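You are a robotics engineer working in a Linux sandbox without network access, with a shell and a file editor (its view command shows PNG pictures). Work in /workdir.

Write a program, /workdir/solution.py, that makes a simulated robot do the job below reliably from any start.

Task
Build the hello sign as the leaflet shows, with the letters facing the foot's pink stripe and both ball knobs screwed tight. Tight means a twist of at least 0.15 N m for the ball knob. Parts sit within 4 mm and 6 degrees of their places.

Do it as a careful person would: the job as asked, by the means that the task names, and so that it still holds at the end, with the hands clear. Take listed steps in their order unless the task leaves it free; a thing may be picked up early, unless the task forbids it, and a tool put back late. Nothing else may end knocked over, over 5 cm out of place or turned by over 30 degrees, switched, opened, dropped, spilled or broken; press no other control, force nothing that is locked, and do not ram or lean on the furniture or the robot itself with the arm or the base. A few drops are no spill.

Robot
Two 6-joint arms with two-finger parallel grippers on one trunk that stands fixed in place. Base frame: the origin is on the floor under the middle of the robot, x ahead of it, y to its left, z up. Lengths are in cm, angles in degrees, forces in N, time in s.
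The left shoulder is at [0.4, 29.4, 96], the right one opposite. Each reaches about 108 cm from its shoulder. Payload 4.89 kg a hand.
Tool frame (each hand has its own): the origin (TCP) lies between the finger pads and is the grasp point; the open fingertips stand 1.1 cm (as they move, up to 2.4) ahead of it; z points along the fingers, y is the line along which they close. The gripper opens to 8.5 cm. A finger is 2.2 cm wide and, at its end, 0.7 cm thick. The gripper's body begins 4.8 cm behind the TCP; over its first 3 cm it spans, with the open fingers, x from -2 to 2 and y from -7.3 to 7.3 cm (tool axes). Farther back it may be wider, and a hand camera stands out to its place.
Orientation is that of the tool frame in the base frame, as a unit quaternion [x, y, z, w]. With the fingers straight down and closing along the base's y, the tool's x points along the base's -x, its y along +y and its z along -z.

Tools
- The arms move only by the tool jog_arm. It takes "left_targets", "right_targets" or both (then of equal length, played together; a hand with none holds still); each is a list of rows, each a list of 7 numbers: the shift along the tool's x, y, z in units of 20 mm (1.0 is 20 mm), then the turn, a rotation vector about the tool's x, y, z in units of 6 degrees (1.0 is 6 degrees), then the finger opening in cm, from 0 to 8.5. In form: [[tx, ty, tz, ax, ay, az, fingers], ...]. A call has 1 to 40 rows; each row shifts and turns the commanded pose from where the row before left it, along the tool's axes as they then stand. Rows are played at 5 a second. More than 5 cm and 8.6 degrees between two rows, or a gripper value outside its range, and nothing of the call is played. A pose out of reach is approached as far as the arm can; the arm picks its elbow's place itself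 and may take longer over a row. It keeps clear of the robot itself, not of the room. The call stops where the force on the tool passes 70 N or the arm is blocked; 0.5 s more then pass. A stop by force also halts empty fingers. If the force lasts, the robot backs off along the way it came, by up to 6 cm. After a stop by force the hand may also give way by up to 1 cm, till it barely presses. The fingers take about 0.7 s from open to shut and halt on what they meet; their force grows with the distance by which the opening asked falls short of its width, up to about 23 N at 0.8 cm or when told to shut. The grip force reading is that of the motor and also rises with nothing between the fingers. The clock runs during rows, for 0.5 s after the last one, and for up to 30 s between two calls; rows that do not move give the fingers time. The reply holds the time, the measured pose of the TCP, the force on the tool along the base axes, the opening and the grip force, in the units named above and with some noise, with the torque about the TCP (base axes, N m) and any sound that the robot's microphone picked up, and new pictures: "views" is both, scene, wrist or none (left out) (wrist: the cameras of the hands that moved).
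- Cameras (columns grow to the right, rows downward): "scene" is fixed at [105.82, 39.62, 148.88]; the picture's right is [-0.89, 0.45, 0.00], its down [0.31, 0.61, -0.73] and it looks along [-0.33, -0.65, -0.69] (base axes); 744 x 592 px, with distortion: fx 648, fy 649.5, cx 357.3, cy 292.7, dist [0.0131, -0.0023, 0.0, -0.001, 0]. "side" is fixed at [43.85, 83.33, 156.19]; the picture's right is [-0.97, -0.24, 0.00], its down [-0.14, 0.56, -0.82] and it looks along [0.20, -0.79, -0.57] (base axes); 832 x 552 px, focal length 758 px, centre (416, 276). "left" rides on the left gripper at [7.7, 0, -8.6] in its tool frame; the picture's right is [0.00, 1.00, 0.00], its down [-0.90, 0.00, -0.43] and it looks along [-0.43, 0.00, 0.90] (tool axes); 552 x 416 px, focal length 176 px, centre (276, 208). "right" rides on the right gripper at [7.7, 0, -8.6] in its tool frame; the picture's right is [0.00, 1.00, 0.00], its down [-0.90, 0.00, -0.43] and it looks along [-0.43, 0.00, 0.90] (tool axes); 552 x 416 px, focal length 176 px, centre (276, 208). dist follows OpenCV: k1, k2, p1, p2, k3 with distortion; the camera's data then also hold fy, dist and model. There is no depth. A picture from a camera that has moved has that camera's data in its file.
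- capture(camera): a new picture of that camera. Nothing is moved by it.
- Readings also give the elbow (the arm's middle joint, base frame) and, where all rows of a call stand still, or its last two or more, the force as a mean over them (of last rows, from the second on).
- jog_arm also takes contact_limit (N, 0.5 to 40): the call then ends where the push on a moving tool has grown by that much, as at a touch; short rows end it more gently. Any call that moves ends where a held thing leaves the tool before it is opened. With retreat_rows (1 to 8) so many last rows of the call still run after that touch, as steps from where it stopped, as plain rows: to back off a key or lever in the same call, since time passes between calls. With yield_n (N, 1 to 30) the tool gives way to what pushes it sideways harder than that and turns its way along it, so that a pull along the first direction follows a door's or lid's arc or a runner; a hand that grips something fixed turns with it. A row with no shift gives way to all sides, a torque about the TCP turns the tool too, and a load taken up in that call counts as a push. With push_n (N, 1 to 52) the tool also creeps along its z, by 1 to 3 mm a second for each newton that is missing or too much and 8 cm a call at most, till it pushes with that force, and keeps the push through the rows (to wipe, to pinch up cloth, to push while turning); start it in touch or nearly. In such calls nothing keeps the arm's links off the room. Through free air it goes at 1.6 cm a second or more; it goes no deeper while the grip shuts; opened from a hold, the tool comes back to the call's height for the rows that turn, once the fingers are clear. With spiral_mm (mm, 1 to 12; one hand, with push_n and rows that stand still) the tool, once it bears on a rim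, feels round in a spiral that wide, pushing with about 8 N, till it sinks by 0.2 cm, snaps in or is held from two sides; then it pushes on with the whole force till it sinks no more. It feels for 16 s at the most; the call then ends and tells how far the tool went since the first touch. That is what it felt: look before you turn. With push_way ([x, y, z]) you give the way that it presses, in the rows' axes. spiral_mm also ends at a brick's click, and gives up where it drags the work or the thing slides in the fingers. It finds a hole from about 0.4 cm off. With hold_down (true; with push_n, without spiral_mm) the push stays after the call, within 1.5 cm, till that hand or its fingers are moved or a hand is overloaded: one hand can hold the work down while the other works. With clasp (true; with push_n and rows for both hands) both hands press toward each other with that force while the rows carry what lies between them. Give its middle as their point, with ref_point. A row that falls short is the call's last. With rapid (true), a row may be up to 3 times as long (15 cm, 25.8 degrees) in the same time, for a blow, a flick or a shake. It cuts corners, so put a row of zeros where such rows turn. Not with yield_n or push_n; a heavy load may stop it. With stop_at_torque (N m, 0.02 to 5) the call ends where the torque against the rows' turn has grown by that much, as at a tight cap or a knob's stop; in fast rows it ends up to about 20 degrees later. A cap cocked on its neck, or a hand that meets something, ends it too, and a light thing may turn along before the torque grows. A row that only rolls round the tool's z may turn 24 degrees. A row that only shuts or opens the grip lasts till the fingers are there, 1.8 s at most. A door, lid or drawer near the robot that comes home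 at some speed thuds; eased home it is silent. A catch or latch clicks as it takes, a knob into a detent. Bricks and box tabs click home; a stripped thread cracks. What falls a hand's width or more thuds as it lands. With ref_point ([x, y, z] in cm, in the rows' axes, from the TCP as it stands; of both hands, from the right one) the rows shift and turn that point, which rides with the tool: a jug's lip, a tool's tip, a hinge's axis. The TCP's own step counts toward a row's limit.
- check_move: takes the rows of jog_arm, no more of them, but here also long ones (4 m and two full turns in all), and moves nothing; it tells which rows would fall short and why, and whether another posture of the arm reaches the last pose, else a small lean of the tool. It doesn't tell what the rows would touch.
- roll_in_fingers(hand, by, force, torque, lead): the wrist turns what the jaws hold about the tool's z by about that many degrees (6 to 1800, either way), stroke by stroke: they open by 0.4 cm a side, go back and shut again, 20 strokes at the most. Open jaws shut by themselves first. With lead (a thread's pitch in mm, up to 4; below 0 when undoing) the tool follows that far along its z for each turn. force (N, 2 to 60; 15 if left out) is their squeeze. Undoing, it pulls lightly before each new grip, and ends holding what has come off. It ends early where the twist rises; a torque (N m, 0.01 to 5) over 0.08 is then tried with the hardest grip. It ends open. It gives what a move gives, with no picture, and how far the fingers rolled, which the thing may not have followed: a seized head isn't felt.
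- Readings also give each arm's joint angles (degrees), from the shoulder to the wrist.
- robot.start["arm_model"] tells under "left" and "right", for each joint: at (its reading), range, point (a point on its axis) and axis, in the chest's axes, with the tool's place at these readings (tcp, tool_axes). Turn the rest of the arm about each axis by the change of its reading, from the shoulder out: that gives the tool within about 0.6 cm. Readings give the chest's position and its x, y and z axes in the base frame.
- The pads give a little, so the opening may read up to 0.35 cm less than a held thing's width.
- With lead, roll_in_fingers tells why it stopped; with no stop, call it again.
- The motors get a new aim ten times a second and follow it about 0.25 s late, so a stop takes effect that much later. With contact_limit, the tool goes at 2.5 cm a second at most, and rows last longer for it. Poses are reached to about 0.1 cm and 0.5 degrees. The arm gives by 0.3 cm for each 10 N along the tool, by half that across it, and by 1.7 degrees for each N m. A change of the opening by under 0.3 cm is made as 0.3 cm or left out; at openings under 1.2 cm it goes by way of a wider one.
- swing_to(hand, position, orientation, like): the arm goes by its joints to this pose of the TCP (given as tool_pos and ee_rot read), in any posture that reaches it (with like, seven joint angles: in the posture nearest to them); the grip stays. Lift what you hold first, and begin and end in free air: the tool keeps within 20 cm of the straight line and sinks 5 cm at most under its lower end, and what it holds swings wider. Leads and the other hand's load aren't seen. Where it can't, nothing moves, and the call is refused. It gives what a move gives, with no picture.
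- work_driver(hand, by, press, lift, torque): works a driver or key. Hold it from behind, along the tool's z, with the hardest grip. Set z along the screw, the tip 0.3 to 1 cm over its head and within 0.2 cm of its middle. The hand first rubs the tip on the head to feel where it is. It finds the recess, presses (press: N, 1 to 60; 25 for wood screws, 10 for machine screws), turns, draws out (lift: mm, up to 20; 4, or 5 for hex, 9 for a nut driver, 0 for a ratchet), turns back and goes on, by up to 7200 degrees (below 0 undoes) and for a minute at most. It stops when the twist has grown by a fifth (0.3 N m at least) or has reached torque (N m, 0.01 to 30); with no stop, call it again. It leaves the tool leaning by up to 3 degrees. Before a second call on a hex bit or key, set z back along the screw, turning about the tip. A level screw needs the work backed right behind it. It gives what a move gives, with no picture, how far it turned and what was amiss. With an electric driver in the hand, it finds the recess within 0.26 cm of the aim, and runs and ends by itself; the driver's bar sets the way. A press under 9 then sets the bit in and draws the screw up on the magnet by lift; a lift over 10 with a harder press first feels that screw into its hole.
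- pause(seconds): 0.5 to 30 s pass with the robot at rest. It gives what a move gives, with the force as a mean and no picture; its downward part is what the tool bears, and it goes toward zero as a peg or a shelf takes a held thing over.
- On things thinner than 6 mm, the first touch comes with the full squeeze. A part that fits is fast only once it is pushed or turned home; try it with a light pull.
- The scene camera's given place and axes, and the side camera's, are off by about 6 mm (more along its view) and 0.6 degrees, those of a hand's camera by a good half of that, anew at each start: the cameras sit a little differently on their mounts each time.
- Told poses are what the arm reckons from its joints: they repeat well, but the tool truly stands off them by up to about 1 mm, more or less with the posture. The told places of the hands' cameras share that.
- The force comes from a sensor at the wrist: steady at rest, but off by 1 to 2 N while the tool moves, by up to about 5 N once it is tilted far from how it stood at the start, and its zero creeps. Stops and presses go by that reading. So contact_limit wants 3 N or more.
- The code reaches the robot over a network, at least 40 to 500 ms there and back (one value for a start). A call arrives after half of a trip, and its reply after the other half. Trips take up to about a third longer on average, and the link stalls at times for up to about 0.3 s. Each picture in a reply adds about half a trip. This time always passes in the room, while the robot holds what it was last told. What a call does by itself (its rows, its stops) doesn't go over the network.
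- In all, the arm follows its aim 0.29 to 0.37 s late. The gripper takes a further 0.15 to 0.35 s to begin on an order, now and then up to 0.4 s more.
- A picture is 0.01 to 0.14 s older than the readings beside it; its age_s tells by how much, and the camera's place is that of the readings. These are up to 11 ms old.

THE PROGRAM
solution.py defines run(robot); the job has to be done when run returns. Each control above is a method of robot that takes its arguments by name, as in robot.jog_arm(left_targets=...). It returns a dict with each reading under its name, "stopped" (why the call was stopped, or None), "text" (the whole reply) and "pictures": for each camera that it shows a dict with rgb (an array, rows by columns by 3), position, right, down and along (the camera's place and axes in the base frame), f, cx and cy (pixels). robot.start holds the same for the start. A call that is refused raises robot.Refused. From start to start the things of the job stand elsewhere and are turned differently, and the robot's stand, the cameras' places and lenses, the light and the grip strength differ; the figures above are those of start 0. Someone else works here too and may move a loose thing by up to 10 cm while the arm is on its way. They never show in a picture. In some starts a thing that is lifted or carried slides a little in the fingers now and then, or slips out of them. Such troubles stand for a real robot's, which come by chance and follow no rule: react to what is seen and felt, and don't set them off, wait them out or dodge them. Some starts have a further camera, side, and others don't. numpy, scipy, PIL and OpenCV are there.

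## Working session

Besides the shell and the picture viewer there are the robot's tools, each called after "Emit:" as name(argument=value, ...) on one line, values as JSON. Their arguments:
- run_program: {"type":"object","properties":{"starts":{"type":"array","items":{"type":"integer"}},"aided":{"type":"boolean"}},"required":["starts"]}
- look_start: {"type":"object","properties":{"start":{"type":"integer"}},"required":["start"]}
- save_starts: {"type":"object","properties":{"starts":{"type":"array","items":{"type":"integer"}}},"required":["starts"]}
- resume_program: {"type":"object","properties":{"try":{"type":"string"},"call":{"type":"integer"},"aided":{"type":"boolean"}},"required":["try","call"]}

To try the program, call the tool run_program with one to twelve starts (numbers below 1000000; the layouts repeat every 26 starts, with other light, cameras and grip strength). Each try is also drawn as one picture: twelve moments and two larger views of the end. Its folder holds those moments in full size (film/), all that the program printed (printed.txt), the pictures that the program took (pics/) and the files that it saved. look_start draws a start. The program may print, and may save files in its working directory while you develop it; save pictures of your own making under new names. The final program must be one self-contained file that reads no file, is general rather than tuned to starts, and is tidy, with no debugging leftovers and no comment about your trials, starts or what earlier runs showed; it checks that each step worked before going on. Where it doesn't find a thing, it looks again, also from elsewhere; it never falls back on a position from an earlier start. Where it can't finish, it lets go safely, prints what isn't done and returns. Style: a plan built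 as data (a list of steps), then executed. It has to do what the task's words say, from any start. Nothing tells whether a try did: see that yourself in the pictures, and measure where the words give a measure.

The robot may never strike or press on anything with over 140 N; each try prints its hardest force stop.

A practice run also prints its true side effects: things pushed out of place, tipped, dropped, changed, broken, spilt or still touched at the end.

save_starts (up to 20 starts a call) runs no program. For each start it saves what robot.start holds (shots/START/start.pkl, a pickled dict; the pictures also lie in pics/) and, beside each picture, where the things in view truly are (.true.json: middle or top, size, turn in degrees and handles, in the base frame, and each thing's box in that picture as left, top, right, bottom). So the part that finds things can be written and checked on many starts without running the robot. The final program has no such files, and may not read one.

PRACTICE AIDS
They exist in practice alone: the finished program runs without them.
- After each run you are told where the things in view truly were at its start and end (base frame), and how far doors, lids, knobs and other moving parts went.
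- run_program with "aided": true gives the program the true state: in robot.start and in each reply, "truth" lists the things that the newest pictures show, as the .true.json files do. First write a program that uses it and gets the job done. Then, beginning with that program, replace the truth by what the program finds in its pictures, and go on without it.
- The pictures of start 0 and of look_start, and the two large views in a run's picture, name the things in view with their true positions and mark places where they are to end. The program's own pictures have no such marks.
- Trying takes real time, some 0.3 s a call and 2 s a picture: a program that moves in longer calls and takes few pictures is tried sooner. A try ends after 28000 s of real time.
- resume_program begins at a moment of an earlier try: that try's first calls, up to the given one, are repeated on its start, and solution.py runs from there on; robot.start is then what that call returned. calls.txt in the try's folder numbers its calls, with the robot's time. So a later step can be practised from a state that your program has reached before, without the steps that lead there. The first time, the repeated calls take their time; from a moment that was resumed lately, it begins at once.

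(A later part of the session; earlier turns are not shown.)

```bash
cd /workdir; cat dev/d_plan.py dev/e_arm.py
```

```text
# ---------------------------------------------------------------- planning

PLAY = 1.2          # the fingers open this much wider than what they take
RUN_IN = 4.5        # length of the straight way in to a grasp and out of it
ROOMY = 1.5         # clearance that is kept in free travel
REGRASP = 6.0       # cost of setting a part down and taking it anew


@dataclass
class Stance:
    """A pose in which a part stands by itself, and how far it has to rise from there to be well free.

    `host` is the thing that it is plugged into, if any, and `slant` how far the hand may lean there.
    """
    pose: np.ndarray
    rise: float = 1.0
    cost: float = 0.0
    host: object = None
    slant: float = 80.0


class Planner:
    def __init__(self, linkage):
        self.linkage = linkage
        self.random = np.random.default_rng(1)

    def slack(self, joints, gap, obstacles, load=None, enough=ROOMY):
        """How much room each posture leaves round the arm, the hand and what it holds, up to `enough`."""
        if len(joints) > 2000:
            return np.concatenate([self.slack(some, gap, obstacles, load, enough) for some in np.array_split(joints, 8)])
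        links = self.linkage.links(joints)
        tools, balls = links[-1], self.linkage.balls(links)
        hand = hand_shape(round(float(gap), 1)).grown(HAND_MARGINS)
        boxes = hand if load is None else Boxes.joined([hand, load])
        room = clearance(tools[:, None] @ boxes.frames, boxes.halves, obstacles, enough)
        room = np.minimum(room, (obstacles.distances(balls).min(-1) - ARM_RADII).min(-1) - 0.5)
        own = boxes.distances(carry(inverse(tools), balls[:, FOREARM_BALLS])).min(-1)
        return np.minimum(room, (own - ARM_RADII[FOREARM_BALLS]).min(-1) - 0.5)

    def strain(self, joints):
        """How awkward postures are: stretched out, or near a wrist's limit."""
        return (np.maximum(30 - joints[..., 2], 0) / 15 + np.maximum(np.abs(joints[..., 4] - 90) - 45, 0) / 25
                + np.maximum(np.abs(joints[..., 5]) - 150, 0) / 20)

    def rate(self, tools, widths, openings, rise, obstacles):
        """The cost of having the hand at each pose: it comes in open, shuts and rises. Infinite where it cannot."""
        stops = np.array([tools, tools @ shift(z=-RUN_IN / 2), tools @ shift(z=-RUN_IN), shift(z=rise) @ tools])
        joints, reached = self.linkage.solve(stops)
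        fine = reached.all(0) & (np.abs(joints - joints[0]).max((0, 2)) < 70)
        room = np.where(fine, ROOMY, -1.0)
        for stop, gaps in ((0, openings), (2, openings), (1, openings), (0, widths), (3, widths)):
            for gap in np.unique(gaps[room > 0]):
                some = np.flatnonzero((gaps == gap) & (room > 0))
                room[some] = np.minimum(room[some], self.slack(joints[stop, some], gap, obstacles, enough=1.0))
        slant = np.degrees(np.arccos(np.clip(-tools[:, 2, 2], -1, 1)))
        cost = self.strain(joints[0]) + (slant / 55) ** 2 + 1.5 * (1 - room) ** 2
        return np.where(room > 0, cost, np.inf)

    def path(self, start, goal, gap, obstacles, load=None, allowed=None):
        """Postures that lead from one to another clear of everything, or None. `allowed` vets the tool's poses."""
        ends = np.array([start, goal])
        for roomy, growth, rounds in ((3.0, 0.12, 16), (1.6, 0.05, 30), (0.8, 0.01, 80)):
            spare = np.minimum(self.slack(ends, gap, obstacles, load, roomy), roomy) - 0.1

            def free(joints):
                away = np.linalg.norm((joints[:, None] - ends) * JOINT_SWEEP, axis=-1)
                needed = np.minimum((spare + growth * away).min(1), roomy - 0.1)
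                fine = self.slack(joints, gap, obstacles, load, roomy) >= needed
                return fine if allowed is None else fine & allowed(self.linkage.tool(joints))

            way = self.connect(ends, free, rounds)
            if way is not None:
                return self.shortened(way, free)
        return None

    @staticmethod
    def advance(starts, goals, free, stride=1.0):
        """The share of each straight way that is free."""
        counts = (np.linalg.norm((goals - starts) * JOINT_SWEEP, axis=-1) / stride).astype(int) + 1
        done, going = np.zeros(len(starts), int), np.arange(len(starts))
        while len(going):
            steps = np.minimum(done[going, None] + np.arange(1, max(64 // len(going), 6) + 1), counts[going, None])
            joints = starts[going, None] + (steps / counts[going, None])[..., None] * (goals - starts)[going, None]
            fine = np.logical_and.accumulate(free(joints.reshape(-1, 6)).reshape(steps.shape), 1)
            done[going] = np.maximum(done[going], (steps * fine).max(1))
            going = going[fine[:, -1] & (done[going] < counts[going])]
        return done / counts

    def connect(self, ends, free, rounds):
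        """Grows a tree of free ways from each end till the two meet."""
        nodes, parents, sides = ends, np.array([-1, -1]), np.array([0, 1])

        def grow(side, targets):
            nonlocal nodes, parents, sides
            own = np.flatnonzero(sides == side)
            near = own[np.linalg.norm((nodes[own] - targets[:, None]) * JOINT_SWEEP, axis=-1).argmin(1)]
            share = self.advance(nodes[near], targets, free)
            kept = np.flatnonzero(share > 0)
            reached = nodes[near] + share[:, None] * (targets - nodes[near])
            nodes, parents = np.vstack([nodes, reached[kept]]), np.r_[parents, near[kept]]
            sides = np.r_[sides, np.full(len(kept), side)]
            return len(nodes) - len(kept) + np.arange(len(kept)), kept, share[kept]

        def lineage(node):
            return [] if node < 0 else [nodes[node], *lineage(parents[node])]

        fresh = np.array([1])
        for number in range(rounds):
            side = number % 2
            if len(fresh):
                added, kept, share = grow(side, nodes[fresh])
                if (share == 1).any():
                    ways = [np.array(lineage(a)[:0:-1] + lineage(b))
                            for a, b in zip(added[share == 1], fresh[kept[share == 1]])]
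                    way = min(ways, key=lambda w: np.linalg.norm(np.diff(w, axis=0) * JOINT_SWEEP, axis=-1).sum())
                    return way[::-1] if side else way
            fresh = grow(side, self.detours(nodes[sides == side], nodes[sides != side]))[0]
        return None

    def detours(self, near, far, count=20):
        """Random postures round and above some others, some of them part of the way to further ones."""
        near, far = self.random.choice(near, count), self.random.choice(far, count)
        tools = self.linkage.tool(near + np.clip(self.random.uniform(-1, 0.7, (count, 1)), 0, 1) * (far - near))
        spread = self.random.uniform(3, 16, (count, 1))
        step = spread * (self.random.uniform(0, 1, (count, 1)) * Z + self.random.normal(0, 0.4, (count, 3))
                         - self.random.uniform(0, 0.5, (count, 1)) * tools[:, :3, 2])
        sway = Rotation.from_rotvec(spread / 70 * self.random.normal(0, 1, (count, 3))).as_matrix()
        joints, reached = self.linkage.solve(pose(step) @ tools @ pose(axes=sway))
        return np.vstack([joints[reached], far[:1]])

    def shortened(self, way, free):
        """Cuts the corners of a way where that is free."""
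        for _ in range(2 if len(way) > 2 else 0):
            dense = np.vstack([np.linspace(a, b, 3, endpoint=False) for a, b in zip(way, way[1:])] + [way[-1:]])[::-1]
            kept = [0]
            while kept[-1] < len(dense) - 1:
                later = dense[kept[-1] + 1:]
                share = self.advance(np.broadcast_to(dense[kept[-1]], later.shape), later, free)
                kept.append(kept[-1] + 1 + np.flatnonzero(share == 1).max(initial=0))
            way = dense[kept]
        return way

    def prices(self, kind, stances, obstacles, wanted=True, askew=False):
        """For each stance and grasp: the least cost, the part's pose with it, and how much wider the fingers open."""
        grasps = kind.grasps
        poses = np.array([stance.pose for stance in stances])[:, None, None] @ kind.alike[:, None]
        wider = np.zeros((len(kind.alike), len(grasps.widths)))
        if askew:
            poses, wider = yielding(kind, poses[0], obstacles)
        tools = poses @ grasps.tools
        worth = wanted & (-tools[..., 2, 2] > np.cos(np.radians(stances[0].slant))) & (grasps.widths + wider <= 8)
        stance, like, grasp = np.nonzero(worth)
        rises, costs = np.array([(s.rise, s.cost) for s in stances])[stance].T
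        widths, extra = grasps.widths[grasp], wider[like, grasp]
        table = np.full(worth.shape, np.inf)
        table[worth] = (self.rate(tools[worth], widths, np.minimum(widths + PLAY + extra, WIDEST), rises, obstacles)
                        + costs + 4 * np.sqrt(extra))
        best = table.argmin(1)
        chosen = np.take_along_axis(tools, best[:, None, :, None, None], 1)[:, 0]
        return table.min(1), chosen @ inverse(grasps.tools), np.take_along_axis(wider, best, 0)

    def moves(self, kind, start, goals, stopovers, now, then=None):
        """Next moves that lead a part to one of its goals among the obstacles of `now`, the best first.

        `stopovers` gives the stances where it may be set down on the way. With `then`, the part only goes to a
        stopover for now, and the last move is to be made among those obstacles.
        """
        placing, place_poses, _ = self.prices(kind, goals, then or now)
        placing = placing + kind.grasps.costs
        finish, moves = placing.min(0), []
        if not np.isfinite(finish).any():
            return []
        if then is None:
            taking, take_poses, _ = self.prices(kind, [start], now, np.isfinite(finish))
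            moves = [Move(taking[0, g] + finish[g], g, take_poses[0, g], 0.0, goals[k], place_poses[k, g], True)
                     for g, k in enumerate(placing.argmin(0)) if np.isfinite(taking[0, g] + finish[g])]
        if kind.rests and min((move.cost for move in moves), default=np.inf) > REGRASP:
            moves += self.moves_by_way_of(kind, start, stopovers(), finish, now, then)
        return sorted(moves, key=lambda move: move.cost)

    def moves_by_way_of(self, kind, start, stances, finish, now, then):
        if not stances:
            return []
        taking, take_poses, wider = (column[0] for column in self.prices(kind, [start], now, askew=True))
        if not np.isfinite(taking).any():
            return []
        carrying = 0.3 * kind.grasps.costs
        wanted = (taking + carrying < (taking + carrying).min() + 8) | np.isfinite(finish)
        setting, set_poses, _ = self.prices(kind, stances, now, wanted)
        last = setting if then is None else self.prices(kind, stances, then, np.isfinite(finish))[0]
        onward = (last + finish).min(1)
        at_once = np.array([then is None or stance.host is None for stance in stances])
        if not np.isfinite(taking + setting + onward[:, None])[at_once].any():
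            setting, set_poses, _ = self.prices(kind, stances, now, np.isfinite(taking) | (carrying < 2))
            for _ in range(2):
                via = (setting + carrying + REGRASP + onward[:, None]).min(0)
                onward = np.minimum(onward, (setting + via).min(1))
        onward[~at_once] = np.inf
        total = taking + carrying + setting + REGRASP + onward[:, None]
        return [Move(total[k, g], g, take_poses[g], wider[g], stances[k], set_poses[k, g], False)
                for k, g in zip(*np.unravel_index(np.argsort(total, axis=None)[:40], total.shape))
                if np.isfinite(total[k, g])]


@dataclass
class Move:
    """Taking a part with one grasp and setting it somewhere."""
    cost: float
    grasp: int
    source: np.ndarray
    wider: float
    stance: Stance
    target: np.ndarray
    last: bool


def yielding(kind, likes, obstacles):
    """The poses that a part takes on when fingers shut on it askew, and how much wider they open for that.

    Both are given for each way and each grasp. A lying post rolls between the fingers, and flat sides turn to the pads.
    """
    widths = kind.grasps.widths
    poses, wider = [np.broadcast_to(like, kind.grasps.tools.shape) for like in likes], [0 * widths] * len(likes)
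    for like in likes if kind in (RAIL, *TILES) else ():
        tools = like @ kind.grasps.tools
        pivots = (tools @ shift(z=fingertip(widths) - 0.6))[:, :3, 3]
        for angle in (-50, -40, -30, -15, 15, 30, 40, 50):
            poses.append(pose(pivots) @ turn(Z, angle) @ pose(-pivots) @ like)
            room = clearance((shift(z=0.3) @ poses[-1])[:, None] @ kind.boxes.frames, kind.boxes.halves, obstacles, 1)
            span = (widths + 2.2 * np.sin(np.radians(abs(angle)))) / np.cos(np.radians(angle))
            wider.append(np.where((room > 0.25) & (np.abs(tools[:, 2, 1]) < 0.1), (span - widths).round(1), WIDEST))
    for angle in (-24, -16, -8, 8, 16, 24) if kind is POST else ():
        rolled = likes[0, 0] @ turn(Z, angle)
        upward = max((side * rolled[:3, axis] for axis in (0, 1) for side in (1, -1)), key=lambda way: way[2])
        poses.append(np.broadcast_to(pose(upward * abs(angle) / 26) @ rolled, poses[0].shape))
        wider.append(0 * widths + round(abs(angle) / 50, 1))
    return np.array(poses)[None], np.array(wider)


# ---------------------------------------------------------------- driving an arm

class Trouble(Exception):
    """Something did not go as it should have."""


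class Blocked(Trouble):
    """No way was found to do something; nothing has been moved."""


class Arm:
    """One arm of the robot. Every move is reckoned from the pose that was last read."""

    def __init__(self, robot, side):
        self.robot, self.side = robot, side
        self.linkage = Linkage(side, robot.start)
        self.reading = robot.start
        self.opening = min(self.gap, WIDEST)

    def read(self, name):
        return self.reading[f"{self.side}_{name}"]

    @property
    def tool(self):
        return pose(self.read("tool_pos"), Rotation.from_quat(self.read("ee_rot")).as_matrix())

    @property
    def joints(self):
        return np.delete(self.read("joint angles"), 2)

    @property
    def gap(self):
        return self.read("finger_gap")

    @property
    def boxes(self):
        return self.linkage.boxes(self.joints, self.gap)

    def call(self, control, **arguments):
        """Uses one of the robot's moving controls, and tells why that was stopped, if it was."""
        try:
            self.reading = getattr(self.robot, control)(**arguments)
        except self.robot.Refused as refusal:
            raise Trouble(str(refusal)) from refusal
        return self.reading["stopped"] or ""

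    def jog(self, poses, **options):
        """Goes through the poses. Tells whether a limit that was set ended it early; any other stop is trouble."""
        steps = [twist_between(a, b) for a, b in zip([self.tool, *poses], poses)]
        rows = [[*map(float, step[:3] / 2), *map(float, np.degrees(step[3:]) / 6), float(self.opening)]
                for step in steps]
        for first in range(0, len(rows), 40):
            stopped = self.call("jog_arm", **{f"{self.side}_targets": rows[first:first + 40]}, views="none", **options)
            if "as much as was asked" in stopped:
                return True
            if stopped:
                raise Trouble(stopped)
        return False

    def line(self, goal, stride=2.0, **options):
        distance, angle = apart(self.tool, goal)
        return self.jog(between(self.tool, goal, int(max(distance / stride, angle / 6)) + 1), **options)

    def stay(self, rows=3, **options):
        return self.jog([self.tool] * rows, **options)

    def settle(self, goal):
        """Takes out what is left between the tool and its goal."""
        for _ in range(3):
            distance, angle = apart(self.tool, goal)
            if distance < 0.06 and angle < 0.3:
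                break
            self.line(goal)

    def follow(self, postures):
        """Goes along straight ways between postures, slowing at each of them."""
        for a, b in zip(postures, postures[1:]):
            fine = self.linkage.tool(np.linspace(a, b, 201))
            pace = np.array([apart(p, q) for p, q in zip(fine, fine[1:])]) / (3.0, 6.5)
            covered = np.r_[0, np.cumsum(pace.max(1))]
            count = int(covered[-1]) + 2
            share = np.linspace(0, 1, count + 2)[1:]
            eased = 0.7 * share + 0.3 * share * share * (3 - 2 * share)
            along = np.interp(eased * covered[-1], covered, np.linspace(0, 1, 201))
            way = self.linkage.tool(a + along[:, None] * (b - a))
            self.jog(way)
            if apart(self.tool, way[-1])[0] > 1.5:
                raise Trouble("the arm did not get through")

    def grip(self, opening, **options):
        self.opening = opening
        self.stay(**options)

    def weigh(self):
        """The upward force on the tool."""
        self.call("pause", seconds=1.0)
        return self.read("contact_force")[2]
```

```bash
cd /workdir; cat dev/f_see.py
```

```text
# ---------------------------------------------------------------- seeing

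HUE_TABLE = np.array(list(HUES.values()), np.float32)
BRIGHT, DARK = COLOURS.index("bright"), COLOURS.index("dark")
ON_TABLE = (2, 2, 0.002, 0.02, 0.02, 15)      # how far a pose may be off: three shifts, three turns
ANY_WAY = (2, 2, 1, 8, 8, 15)


@dataclass(eq=False)
class Thing:
    kind: Kind
    pose: np.ndarray = None
    sure: bool = False      # it is plain how it lies
    seated: bool = False    # it has been built in

    @property
    def boxes(self):
        return self.kind.boxes.at(self.pose)

    @property
    def middle(self):
        return carry(self.pose, [self.kind.middle])[0]


@dataclass(eq=False)
class Camera:
    """How far a camera may be off its told pose, and how far it was found to be."""
    spread: tuple
    error: np.ndarray = field(default_factory=lambda: np.zeros(6))


def tone(rgb):
    """Pixel values on a scale on which a change of light is a shift."""
    return np.log((rgb + 10) / (295 - rgb))


def hue(rgb):
    return -np.diff(tone(rgb), axis=-1)


class View:
    """A picture, its camera's geometry, and the robot's parts that stood in it."""

    def __init__(self, picture, camera, robot_boxes):
        self.camera = camera
        self.robot_boxes = robot_boxes.only(robot_boxes.distances(np.array(picture["position"])) > 0.5)
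        self.rgb = cv2.GaussianBlur(picture["rgb"].astype(np.float32), (0, 0), 0.5)
        axes = np.stack([picture[name] for name in ("right", "down", "along")], 1)
        self.told = pose(picture["position"], Rotation.from_matrix(axes).as_matrix())
        self.focal = np.array([picture["f"], picture.get("fy", picture["f"])])
        self.centre = np.array([picture["cx"], picture["cy"]]) - 0.5
        self.distortion = picture.get("dist", np.zeros(5))
        self.table_hue = np.array([0.4, 0.46], np.float32)

    @property
    def frame(self):
        return twisted(self.told, self.camera.error)

    def project(self, points):
        """Pixel places and depths of points, and which of them fall into the picture."""
        local = carry(inverse(self.frame), points)
        depth = local[..., 2]
        x, y = np.moveaxis(local[..., :2] / np.maximum(depth, 1e-3)[..., None], -1, 0)
        k1, k2, p1, p2, k3 = self.distortion
        r = x * x + y * y
        gain = 1 + r * (k1 + r * (k2 + r * k3))
        pixels = self.centre + self.focal * np.stack([x * gain + 2 * p1 * x * y + p2 * (r + 2 * x * x),
                                                      y * gain + 2 * p2 * x * y + p1 * (r + 2 * y * y)], -1)
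        inside = (pixels > 3).all(-1) & (pixels < np.array(self.rgb.shape[1::-1]) - 4).all(-1) & (r < 6) & (depth > 2)
        return pixels, depth, inside

    def shows(self, points, blinds):
        """Which points are in the picture with neither the robot nor one of the blinds before them."""
        shown = self.project(points)[2]
        shown[shown] = ~Boxes.joined([self.robot_boxes, blinds]).hide(self.frame[:3, 3], points[shown])
        return shown

    def colours(self, pixels):
        """The picture's colours at a table of pixel places."""
        return cv2.remap(self.rgb, pixels.astype(np.float32), None, cv2.INTER_LINEAR, borderMode=cv2.BORDER_REPLICATE)

    def balance(self, points, blinds):
        """Takes the table's hue from points of its top."""
        pixels = self.project(points[self.shows(points, blinds)])[0]
        if len(pixels) > 30:
            rgb = self.colours(pixels[None])[0]
            hues, usable = hue(rgb), (rgb[:, 0] > 45) & (rgb[:, 0] < 250)
            for width in (0.25, 0.12, 0.08, 0.08):
                weights = usable * np.exp(-((hues - self.table_hue) ** 2).sum(1) / (2 * width ** 2))
                self.table_hue = np.float32((weights @ hues + self.table_hue) / (weights.sum() + 1))

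    def evidence(self, rgb, colours):
        """How much a table of pixels speaks for the colour given for each of its rows."""
        colours = np.broadcast_to(colours, rgb.shape[:1])[:, None]
        direction, spread, least, most = np.moveaxis(HUE_TABLE[np.minimum(colours, len(HUES) - 1)], -1, 0)
        a, b = np.moveaxis(hue(rgb) - self.table_hue, -1, 0)
        strength, off = np.hypot(a, b), (np.degrees(np.arctan2(b, a)) - direction + 180) % 360 - 180
        own = (np.clip(0.5 + (strength - least) / np.abs(least) * 1.4, 0, 1) * np.clip(0.5 + 2 * (1 - strength / most), 0, 1)
               * np.clip((rgb.max(-1) - 12) / 16, 0, 1) / (1 + np.square(np.square(off / spread))))
        light = 2 * tone(rgb).mean(-1)
        return np.where(colours == BRIGHT, light, np.where(colours == DARK, -light, own))


class Outline:
    """Samples along what a view should show of a thing's outlines."""

    def __init__(self, thing, view, blinds):
        look, frame = thing.kind.look, view.frame
        eye = carry(inverse(thing.pose), frame[None, :3, 3])[0]
        rim = look.outline(eye)
        rim = rim[view.shows(carry(thing.pose, look.points[rim]), blinds)]
        patches, rays = look.patches[rim], look.points[rim] - eye
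        across = np.cross(rays, look.steps[rim])
        inward = np.einsum("ni,ni->n", look.middles[patches] - eye, unit(across))
        outward = unit(across) * -np.sign(inward)[:, None] @ thing.pose[:3, :3].T
        flat = outward @ frame[:3, :2]
        self.view, self.colours, self.patches = view, look.colours[patches], patches
        self.points = carry(thing.pose, look.points[rim])
        self.pixels, depths, _ = view.project(self.points)
        self.normals = unit(flat)
        self.gains = outward * (view.focal[0] / depths / np.linalg.norm(flat, axis=1))[:, None]
        lengths = np.linalg.norm(across, axis=1) * view.focal[0] / depths / np.linalg.norm(rays, axis=1)
        self.halves = np.abs(inward) * np.linalg.norm(self.gains, axis=1)
        self.weights = np.minimum(lengths / 3, 1) * np.clip(self.halves - 0.6, 0, 1)

    def profiles(self, offsets):
        rgb = self.view.colours(self.pixels[:, None] + offsets[..., None] * self.normals[:, None])
        return rgb, self.view.evidence(rgb, self.colours)

    def matches(self):
        """How well each sample parts its patch's colour from another one, from -1 to 1."""
        if not len(self.points):
            return np.zeros(0)
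        evidence = self.profiles(np.clip(self.halves, 1, 2)[:, None] * (-1, 1))[1]
        return np.clip(evidence[:, 0] - evidence[:, 1], -1, 1)

    def edges(self, reach):
        """How far out from each sample its edge lies in the picture (pixels), and how plain that edge is."""
        stride = max(0.5, reach / 8)
        offsets = stride * np.arange(-int(reach / stride) - 4, int(reach / stride) + 5)
        rgb, evidence = self.profiles(offsets)
        slope = np.linalg.norm(rgb[:, 2:] - rgb[:, :-2], axis=-1)
        spans = np.lib.stride_tricks.sliding_window_view(evidence, 3, 1).mean(-1)
        step = np.clip(spans[:, :-6] - spans[:, 6:], 0, 1)
        before, slope, after, offsets = slope[:, 2:-4], slope[:, 3:-3], slope[:, 4:-2], offsets[4:-4]
        contrast = slope / (slope + 0.08 * rgb[:, 4:-4].mean(-1) + 4)
        plain = step * contrast * ((slope >= before) & (slope > after))
        best = np.arange(len(plain)), (plain / (1 + (offsets / reach) ** 2)).argmax(1)
        bend = np.maximum(2 * slope[best] - before[best] - after[best], 1e-6)
        return offsets[best[1]] + stride * np.clip((after[best] - before[best]) / bend / 2, -0.5, 0.5), plain[best]


def in_radians(spread):
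    return np.r_[spread[:3], np.radians(spread[3:])]


def fit(things, views, blinds, spread, reaches=(6, 4, 2.5, 2), axes=None, cameras=()):
    """Moves things, and corrects cameras, till the outlines lie on the views' edges.

    `blinds` gives what may hide a thing. `spread` tells how far each may be off, along `axes` (a pose) if given, else
    along the base's axes at its middle.
    """
    anchors = [pose(thing.middle) if axes is None else axes for thing in things]
    held = [inverse(anchor) @ thing.pose for anchor, thing in zip(anchors, things)]
    state = np.array([np.zeros(6)] * len(things) + [camera.error for camera in cameras])
    stiffness = np.concatenate([in_radians(spread)] * len(things) + [in_radians(c.spread) for c in cameras]) ** -2.0

    def moments(frame, outline):
        gains = outline.gains @ frame[:3, :3]
        return np.hstack([gains, np.cross(carry(inverse(frame), outline.points), gains)])

    for reach in reaches:
        rows, offsets, weights = [np.zeros((0, state.size))], [[]], [[]]
        for number, thing in enumerate(things):
            before = blinds(thing)
            for outline in (Outline(thing, view, before) for view in views):
                if len(outline.points):
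                    slopes = np.zeros((len(outline.points), *state.shape))
                    slopes[:, number] = moments(anchors[number] @ pose(state[number, :3]), outline)
                    if outline.view.camera in cameras:
                        slopes[:, len(things) + cameras.index(outline.view.camera)] = -moments(outline.view.frame, outline)
                    offset, plain = outline.edges(reach)
                    rows.append(slopes.reshape(len(slopes), -1))
                    offsets.append(offset)
                    weights.append(plain * outline.weights)
        rows, offsets, weights = map(np.concatenate, (rows, offsets, weights))
        step = np.zeros(state.size)
        for width in reach * np.array([1, 0.5, 0.3, 0.25]):
            trusted = rows.T * weights / (1 + ((offsets - rows @ step) / width) ** 2) ** 2
            step = np.linalg.solve(trusted @ rows + np.diag(stiffness), trusted @ offsets - stiffness * state.ravel())
        state += step.reshape(state.shape)
        for thing, anchor, hold, twist in zip(things, anchors, held, state):
            thing.pose = twisted(anchor, twist) @ hold
        for camera, error in zip(cameras, state[len(things):]):
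            camera.error = error.copy()


def agreement(thing, views, blinds):
    """Per patch, how much of a thing's outlines the views should show, and how much of that they bear out."""
    totals = np.zeros((2, len(thing.kind.look.colours)))
    for view in views:
        outline = Outline(thing, view, blinds)
        np.add.at(totals[0], outline.patches, outline.weights)
        np.add.at(totals[1], outline.patches, outline.weights * outline.matches())
    return totals


# ---------------------------------------------------------------- finding things

def sample(views, points, colour, blinds):
    """For each view, the evidence for a colour at a table of points; NaN where it does not show them."""
    return np.array([np.where(view.shows(points, blinds), view.evidence(view.colours(view.project(points)[0]), colour),
                              np.nan) for view in views])


def rises(light, least, most):
    """Summed over the views, by how much each row of their samples is brighter just after it than just before."""
    light = np.pad(light, ((0, 0), (2, 2), (0, 0)), constant_values=np.nan)
    rise = np.minimum(light[:, 3:-1], light[:, 4:]) - np.maximum(light[:, :-4], light[:, 1:-3])
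    return np.nan_to_num(np.clip(rise, 0, most) - least).sum(0)


def find_table(views):
    """The table's near right corner. Its top is brighter than what lies beyond its front edge and its end."""
    span = np.arange(-130.0, 131)
    light = sample(views, grid(span, span, TABLE_TOP), BRIGHT, NOTHING).astype(np.float32)
    out, along = np.arange(25.0, 90), np.arange(-110.0, 110)
    lines = []
    for angle in range(-70, 71):
        cells = np.float32(carry(turn(Z, angle), grid(out, along))[..., 1::-1] - span[0])
        turned = np.array([cv2.remap(one, cells, None, cv2.INTER_NEAREST, borderValue=np.nan) for one in light])
        runs = np.cumsum(rises(turned, 0.5, 1.5)[:, ::-1], 1)
        gains = (runs - np.minimum.accumulate(runs, 1))[:, ::-1]
        row = gains.max(1).argmax()
        lines.append((gains.max(), angle, out[row], gains[row]))
    _, angle, front, gains = max(lines)
    edge = shift(z=TABLE_TOP) @ turn(Z, angle) @ shift(x=front)
    for view in views:
        view.balance(carry(edge, grid(np.arange(2.0, 36), along[gains.argmax()] + np.arange(5.0, 70))), NOTHING)
    return Thing(TABLE, to_table_end(edge, along, views, 0.4 * gains))


def to_table_end(edge, ends, views, bonus=0.0):
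    """Slides a pose along the table's front edge to where the table ends."""
    points = carry(edge, grid(np.arange(1.0, 45), ends).swapaxes(0, 1))
    rise = sum(rises(sample(views, points, colour, NOTHING), 0.03, 0.5) for colour in (BRIGHT, TABLE.look.colour))
    return edge @ shift(y=ends[(rise.sum(1) + bonus).argmax()])


def guesses(kind, views, table, blinds, area, count=3, cell=0.5):
    """Poses in which a kind of thing best covers its colour, as the views agree on it; the likeliest first."""
    xs, ys = np.arange(*area[:2], cell), np.arange(*area[2:], cell)
    span = cell * np.arange(-1, 1.001, 1 / int(np.abs(kind.boxes.corners()).max() / cell + 5))
    span *= len(span) // 2
    found = []
    for lie in kind.lies:
        middle = Thing(kind, lie).middle
        evidence = sample(views, carry(table, grid(xs, ys, middle[2])), kind.look.colour, blinds)
        level = np.float32(np.nansum(evidence, 0) / (np.isfinite(evidence).sum(0) + 0.7))
        turned = turn(Z, np.arange(0, 360 if kind in TULIPS else 180, 6))
        turned = turned @ shift(-middle[0], -middle[1]) @ lie
        scores = []
        for frame in turned:
            away = kind.boxes.at(frame).distances(grid(span, span, middle[2])).min(-1)
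            inside, ring = away < 0.05, (away > 0.4) & (away < 1.4)
            kernel = np.float32(inside / inside.sum() - 0.7 * ring / ring.sum())
            scores.append(cv2.filter2D(level, -1, kernel, borderType=cv2.BORDER_CONSTANT))
        best, which = np.max(scores, 0), np.argmax(scores, 0)
        for _ in range(count):
            i, j = np.unravel_index(best.argmax(), best.shape)
            found.append((best[i, j], table @ shift(xs[i], ys[j]) @ turned[which[i, j]]))
            best[np.hypot(xs[:, None] - xs[i], ys - ys[j]) < 3] = -1
    found.sort(key=lambda pair: -pair[0])
    return [frame for score, frame in found if score > max(0.55 * found[0][0], 0.08)]


def merit(thing, views, blinds):
    expected, borne = agreement(thing, views, blinds).sum(1)
    return borne - 0.35 * expected


def likeness(thing, views, blinds):
    """How much of a thing's outlines the views should show, and which share of that they bear out."""
    expected, borne = agreement(thing, views, blinds).sum(1)
    return expected, borne / (expected + 1)


def find_leaflet(views, table):
    """The leaflet on its stand, at the back of the table's end."""
    tries = [Thing(LEAFLET, table @ shift(x, 27)) for x in (36, 39, 42, 45)]
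    for leaflet in tries:
        fit([leaflet], views, lambda _: NOTHING, (5, 0.1, 0.002, 0.02, 0.02, 8), (16, 10, 6, 4))
        ys = np.arange(-36.0, 36.1, 0.5)
        board = np.insert(grid(ys, np.arange(0.5, 20))[..., :2], 0, 0, -1)
        white = sample(views, carry(leaflet.pose @ BOARD, board), LEAFLET.look.colour, NOTHING)
        white = np.nansum(white, (0, 2)) / (np.isfinite(white).sum((0, 2)) + 1)
        window = np.r_[[-1] * 4, [1] * 4, [0.05] * 77, [1] * 4, [-1] * 4]
        leaflet.pose = leaflet.pose @ shift(y=ys[np.convolve(white, window, "valid").argmax() + len(window) // 2])
        fit([leaflet], views, lambda _: NOTHING, ON_TABLE, (8, 5, 3))
    return max(tries, key=lambda leaflet: merit(leaflet, views, NOTHING))


def sharpest(views, thing, blinds, count=6):
    """The views that show most of a thing."""
    return sorted(views, key=lambda view: -Outline(thing, view, blinds).weights.sum())[:count]


def differ(kind, a, b):
    return min(apart(a @ like, b)[1] for like in kind.alike) > 45


def find(kind, views, table, blinds, hints=(), area=(-3, 60, -3, 83)):
    """The thing of a kind that the views bear out best, or None; and by how much its turn leads any other."""
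    def fitted(frame, spread, reaches):
        thing = Thing(kind, frame)
        fit([thing], near, lambda _: blinds, spread, reaches)
        return thing

    def turned(thing):
        twins = [Thing(kind, thing.pose @ twin) for twin in kind.twins]
        return sorted(((merit(twin, near, blinds), twin) for twin in twins), key=lambda pair: -pair[0])

    frames, found = [*hints, *guesses(kind, views, table, blinds, area)], []
    while frames:
        spot = Thing(kind, frames[0])
        here = [np.linalg.norm((Thing(kind, frame).middle - spot.middle)[:2]) < 2.5 for frame in frames]
        near, ranked = sharpest(views, spot, blinds), []
        for frame in itertools.compress(frames, here):
            likeliest = turned(fitted(frame, ON_TABLE, (8, 5, 3)))[0][1]
            ranked += turned(fitted(likeliest.pose, ON_TABLE, (3, 2)))
        frames = [frame for frame, taken in zip(frames, here) if not taken]
        best, thing = max(ranked, key=lambda pair: pair[0])
        if len(kind.lies) > 1:
            leaning = turned(fitted(thing.pose, ANY_WAY, (8, 5, 4, 3, 2)))
            if leaning[0][0] > best + 0.25 * abs(best) + 0.12 * likeness(thing, near, blinds)[0]:
                ranked, (best, thing) = leaning, leaning[0]
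        lead = best - max((score for score, other in ranked if differ(kind, thing.pose, other.pose)), default=0)
        found.append((likeness(thing, views, blinds)[1], thing, lead))
        if found[-1][0] > 0.7:
            break
    share, thing, lead = max(found, key=lambda entry: entry[0], default=(0, None, 0))
    return (thing, lead) if share > 0.25 else (None, 0)
```

```bash
cd /workdir; cat dev/g_bench.py dev/h_eyes.py
```

```text
# ---------------------------------------------------------------- the bench

ROOM = Boxes.spanning(                  # in the table's frame:
    (-150, 100, -20, -1.3, -74, 120),   # the wall at its end,
    (62, 90, -20, 200, 0, 120),         # what lies behind it,
    (6, 34, 85, 160, 0, 8),             # another kit
    (39, 62, 74, 120, 0, 28))           # and that kit's leaflet
WORK_MIDDLE = (20, 40)
UNSURVEYED = Boxes.spanning((-150, 100, -20, 7, -74, 120), (-2, 62, -20, 200, 0, 17), (36, 62, -20, 200, 0, 28))


class Bench:
    """What is known of the table and of the things on it."""

    def __init__(self, table):
        self.table, self.things = table, []
        self.unknown, self.idle_arm = UNSURVEYED, NOTHING

    def place(self, x, y, z=0.0):
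        return carry(self.table.pose, [(x, y, z)])[0]

    def of(self, kind):
        return [thing for thing in self.things if thing.kind is kind]

    def loose(self):
        """The parts that are still to be built in."""
        return [thing for thing in self.things if thing.kind in PARTS and not thing.seated]

    def relocate(self, thing, frame):
        """Notes a thing's new pose. What is built into the foot goes along with it."""
        for part in self.things if thing in self.of(FOOT) else ():
            if part.seated:
                part.pose = frame @ inverse(thing.pose) @ part.pose
        thing.pose = frame

    def blinds(self, *without):
        """All that stands on the table or round it."""
        return Boxes.joined([ROOM.at(self.table.pose), *(thing.boxes for thing in self.things if thing not in without)])

    def obstacles(self, *without):
        return Boxes.joined([self.table.boxes, self.unknown.at(self.table.pose), self.idle_arm, self.blinds(*without)])

    def stance(self, part):
        """Where a part is, and how far it has to rise to come free of what is round it."""
        rises, boxes = np.arange(1.0, 26, 0.5), part.boxes
        room = clearance(shift(z=rises)[:, None] @ boxes.frames, boxes.halves, self.blinds(part), 1)
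        return Stance(part.pose, rises[(room > 0.4).argmax()])

    def stopovers(self, kind, others, base, count=8):
        """For each way in which a part can rest, stances on the roomiest places within easy reach of an arm's base."""
        places = grid(np.arange(6.0, 38, 2), np.arange(12.0, 80, 2)).reshape(-1, 3)
        beyond = np.linalg.norm(carry(self.table.pose, places) - base, axis=1) - 84
        liking = -0.2 * np.maximum(22 - places[:, 1], 0) - 0.3 * np.maximum(12 - places[:, 0], 0) - 0.2 * np.maximum(beyond, 0)
        stances = []
        for rest in kind.rests:
            round_and_upright = len(kind.alike) > 2 and rest[2, 2] > 0.9
            for angle in range(0, 1 if round_and_upright else 360, 30):
                poses = pose(places) @ turn(Z, angle) @ rest
                on_table = carry(poses, kind.boxes.corners())[..., 0].min(1) > 4
                room = clearance((self.table.pose @ poses)[:, None] @ kind.boxes.frames, kind.boxes.halves, others, 6)
                worth = np.where(on_table & (room > 1.2), room + liking, -np.inf)
                for _ in range(3 * count if round_and_upright else count):
                    n = worth.argmax()
                    if np.isfinite(worth[n]):
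                        stances.append(Stance(self.table.pose @ poses[n], cost=0.15 * (6 - worth[n])))
                        worth[np.linalg.norm(places - places[n], axis=1) < 7] = -np.inf
        return stances


class Mover:
    """Moves an arm, and what it holds, clear of what is on the bench."""

    def __init__(self, arm, bench):
        self.arm, self.bench, self.planner = arm, bench, Planner(arm.linkage)
        self.part = self.hold = self.width = None   # what the fingers hold, its pose in the tool's frame, its width

    def go(self, joints):
        """Goes to a posture if there is a free way. A part is carried above the table only."""
        load = allowed = None
        if self.part:
            load, to_table = self.part.kind.boxes.at(self.hold), inverse(self.bench.table.pose)
            edge = min((to_table @ self.arm.linkage.tool([self.arm.joints, joints]))[:, 0, 3].min() - 1, 7)
            allowed = lambda tools: (to_table @ tools)[:, 0, 3] > edge
        way = self.planner.path(self.arm.joints, joints, self.arm.gap, self.bench.obstacles(self.part), load, allowed)
        if way is not None:
            self.arm.follow(way)
        return way is not None

    def travel(self, tool):
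        joints, reached = self.arm.linkage.solve(tool)
        return reached and self.go(joints)

    def park(self):
        """Folds the arm back, as far from the middle of the work as the room lets it."""
        postures = np.array([(swing, -40, 120, 80, 90, self.arm.joints[5]) for swing in range(-30, 61, 10)], float)
        room = self.planner.slack(postures, self.arm.gap, self.bench.obstacles(), enough=5)
        away = np.linalg.norm(self.arm.linkage.tool(postures)[:, :3, 3] - self.bench.place(*WORK_MIDDLE), axis=1)
        return any(self.go(postures[n]) for n in np.argsort(-10 * room - np.minimum(away, 70))[:3])

    def take(self, part, move, source):
        """Goes straight in with open fingers and shuts them on a part."""
        grasps = part.kind.grasps
        tool, width = source @ grasps.tools[move.grasp], grasps.widths[move.grasp]
        if self.arm.line(tool, contact_limit=8):
            raise Trouble(f"the fingers met something on the way to the {part.kind.name}")
        self.arm.settle(tool)
        self.part, self.hold, self.width, part.pose = part, inverse(tool) @ source, width, source
        self.arm.grip(0, **({"yield_n": 10} if move.wider else {}))
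        if abs(self.arm.gap - width) > max(0.25, 0 if move.last else 0.22 * width):
            self.width = max(width, self.arm.gap)
            self.release()
            raise Trouble(f"the {part.kind.name} is not in the fingers as it should be")
        self.width = self.arm.gap

    @property
    def holding(self):
        return self.part is not None and self.arm.gap > self.width - max(0.3, 0.22 * self.width)

    def check_hold(self):
        if not self.holding:
            raise Trouble(f"the {self.part.kind.name} has left the fingers")

    def tool_for(self, part_pose):
        return part_pose @ inverse(self.hold)

    def lift(self, height):
        self.arm.line(shift(z=height) @ self.arm.tool)

    def lower(self, part_pose, stride, limit):
        """Brings the held part straight to a pose, or till it touches. Tells by how much it stays above that pose."""
        goal = self.tool_for(part_pose)
        self.arm.line(goal, stride, contact_limit=limit)
        self.check_hold()
        return self.arm.tool[2, 3] - goal[2, 3]

    def set_down(self, part_pose):
        if self.lower(shift(z=-0.2) @ part_pose, 0.3, 3.5) > 1.0:
            raise Trouble(f"something is in the way under the {self.part.kind.name}")
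        self.part.pose = part_pose
        self.release()

    def release(self):
        """Opens the fingers and draws them back."""
        self.arm.grip(min(self.width + PLAY, WIDEST))
        self.part = None
        self.arm.line(self.arm.tool @ shift(z=-RUN_IN))


# ---------------------------------------------------------------- looking

SURVEY = [(18, 42), (12, 22), (28, 22), (30, 44), (28, 64), (10, 64), (8, 42), (10, 12), (20, 36)]
NEAR, FAR = 16.0, 30.0      # distances of the hand's camera
PLAIN = 14.0                # by this much one way of lying has to lead all others


def camera_for(name):
    return Camera((0.6, 0.6, 1.0, 0.6, 0.6, 0.6) if name == "scene" else (0.4, 0.4, 0.5, 0.4, 0.4, 0.4))


def first_views(robot, arms):
    boxes = Boxes.joined(arm.boxes for arm in arms)
    return [View(robot.start["pictures"][name], camera_for(name), boxes) for name in ("scene", "left", "right")]


class Eyes:
    """Keeps the bench up to date through the scene camera and the working hand's camera."""

    def __init__(self, mover):
        self.mover, self.arm, self.bench = mover, mover.arm, mover.bench
        self.cameras = {name: camera_for(name) for name in (self.arm.side, "scene")}
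        self.views = []     # the views since anything was last moved
        self.random = np.random.default_rng(2)

    def capture(self, name=None):
        name = name or self.arm.side
        picture = self.arm.robot.capture(camera=name)["pictures"][name]
        view = View(picture, self.cameras[name], Boxes.joined([self.arm.boxes, self.bench.idle_arm]))
        view.balance(carry(self.bench.table.pose, grid(np.arange(2.0, 38), np.arange(4.0, 82))), self.bench.blinds())
        self.views.append(view)
        return view

    def viewpoints(self, mark, distance, blinds, count=2000):
        """Postures that show a place, first those that show it from a side from which it has not been seen."""
        draw, outward = self.random.uniform, unit((mark - self.arm.linkage.base) * (1, 1, 0))
        cameras = (turn(np.cross(outward, Z), draw(-10, 45, count)) @ turn(outward, draw(-25, 25, count))
                   @ turn(Z, draw(0, 360, count)) @ turn(X, 180) @ CAMERA_IN_TOOL)
        rays = unit(np.stack([draw(-0.6, 0.6, count), draw(-0.55, 0.05, count), np.ones(count)], 1))
        sights, ranges = -np.einsum("nij,nj->ni", cameras[:, :3, :3], rays), distance * draw(0.95, 1.6, count)
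        cameras[:, :3, 3] = mark + ranges[:, None] * sights
        joints, reached = self.arm.linkage.solve(cameras @ inverse(CAMERA_IN_TOOL))
        fine = reached & (sights[:, 2] > 0.45) & ~blinds.hide(mark, cameras[:, :3, 3])
        novelty = np.ones(count)
        for frame in (view.frame for view in self.views):
            if np.linalg.norm(frame[:3, 3] - mark) < 1.7 * distance:
                changes = np.hstack([sights - unit(frame[:3, 3] - mark), 0.3 * (cameras[:, :3, 0] - frame[:3, 0])])
                novelty = np.minimum(novelty, np.linalg.norm(changes, axis=1))
        worth = (novelty - 1.2 * ranges / distance - 1.5 * (sights[:, 2] - 0.72) ** 2 - 0.2 * self.mover.planner.strain(joints)
                 - np.linalg.norm((joints - self.arm.joints) * JOINT_SWEEP, axis=1) / 400)
        joints = joints[fine][np.argsort(-worth[fine])]
        return joints[self.mover.planner.slack(joints, self.arm.gap, self.bench.obstacles(), enough=2.5) > 2.4] \
            if len(joints) else joints

    def look(self, mark, distance, thing=None):
        """Takes a picture of a place from a new side."""
        for farther in (1, 1.6):
            blinds = self.bench.blinds(thing).grown(-0.3)
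            blinds = blinds.only(blinds.distances(mark) > 0)
            if any(self.mover.go(joints) for joints in self.viewpoints(mark, farther * distance, blinds)[:4]):
                break
        return self.capture()

    def survey(self):
        """Looks over the whole table, finds every thing, and works out how far the cameras are off."""
        bench = self.bench
        bench.things, bench.unknown, self.views = [], UNSURVEYED, []
        for number, place in enumerate(SURVEY):
            self.look(bench.place(*place), FAR)
            if number % 4 == 0:
                self.capture("scene")
        bench.table.pose = to_table_end(bench.table.pose, np.arange(-14, 10, 0.5), self.views)
        bench.things.append(find_leaflet(self.views, bench.table.pose))
        for kind in (FOOT, *TULIPS, BLOCK, HOLDER, HEART, *TILES, TILE_L, POST, POST, RAIL, KNOB, KNOB):
            thing = Thing(kind)
            if kind is BLOCK:
                red, purple = (bench.of(tulip)[0].pose[:3, 3] for tulip in (RED_TULIP, PURPLE_TULIP))
                thing.pose = pose((red + purple) / 2 - 0.6 * Z) @ turn(Z, heading(red - purple))
            self.search(thing)
            bench.things.append(thing)
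            if kind is FOOT:
                self.calibrate((8, 6, 4, 3, 2, 2))
        self.calibrate((3, 2, 2))
        bench.unknown = NOTHING

    def calibrate(self, reaches):
        fit([self.bench.table, *self.bench.things], self.views, self.bench.blinds, ON_TABLE, reaches,
            cameras=list(self.cameras.values()))

    def spot(self, thing):
        """Looks for a thing in the views at hand, and tells whether it is in them."""
        hints = [] if thing.pose is None else [thing.pose]
        found, lead = find(thing.kind, self.views, self.bench.table.pose, self.bench.blinds(thing), hints)
        if found:
            self.bench.relocate(thing, found.pose)
            thing.sure = lead > PLAIN
        return bool(found)

    def search(self, thing):
        """Looks at further places of the table till a thing is found."""
        for place in SURVEY:
            if len(self.views) > 1 and self.spot(thing):
                return
            self.look(self.bench.place(*place), FAR)
            self.capture("scene")
        raise Trouble(f"the {thing.kind.name} is nowhere to be seen")

    def examine(self, thing):
        """Looks at a thing from near, and from further sides, till it is plain where and how it lies."""
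        for _ in range(4):
            self.look(thing.middle, NEAR, thing)
            if len(self.views) < 2:
                self.capture("scene")
            believed = thing.middle
            self.search(thing)
            if thing.sure and np.linalg.norm(thing.middle - believed) < 4:
                break
        thing.sure = True

    def refit(self, thing, views, spread, axes=None, reaches=(6, 4, 2.5, 2)):
        """Corrects a thing's pose by a little. Tells whether the views bear it out, or None if they hardly show it."""
        blinds, moved = self.bench.blinds(thing), Thing(thing.kind, thing.pose)
        fit([moved], views, lambda _: blinds, spread, reaches, axes)
        expected, share = likeness(moved, views, blinds)
        if expected < 12:
            return None
        if share > 0.3:
            self.bench.relocate(thing, moved.pose)
        return bool(share > 0.3)

    def confirm(self, part, spread):
        """Tells whether a part is where it is believed to be, looking from further sides if need be."""
        self.views = []
        for distance in (NEAR, NEAR, FAR):
            self.look(part.middle, distance, part)
            if self.refit(part, self.views, spread):
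                return True
        return False
```

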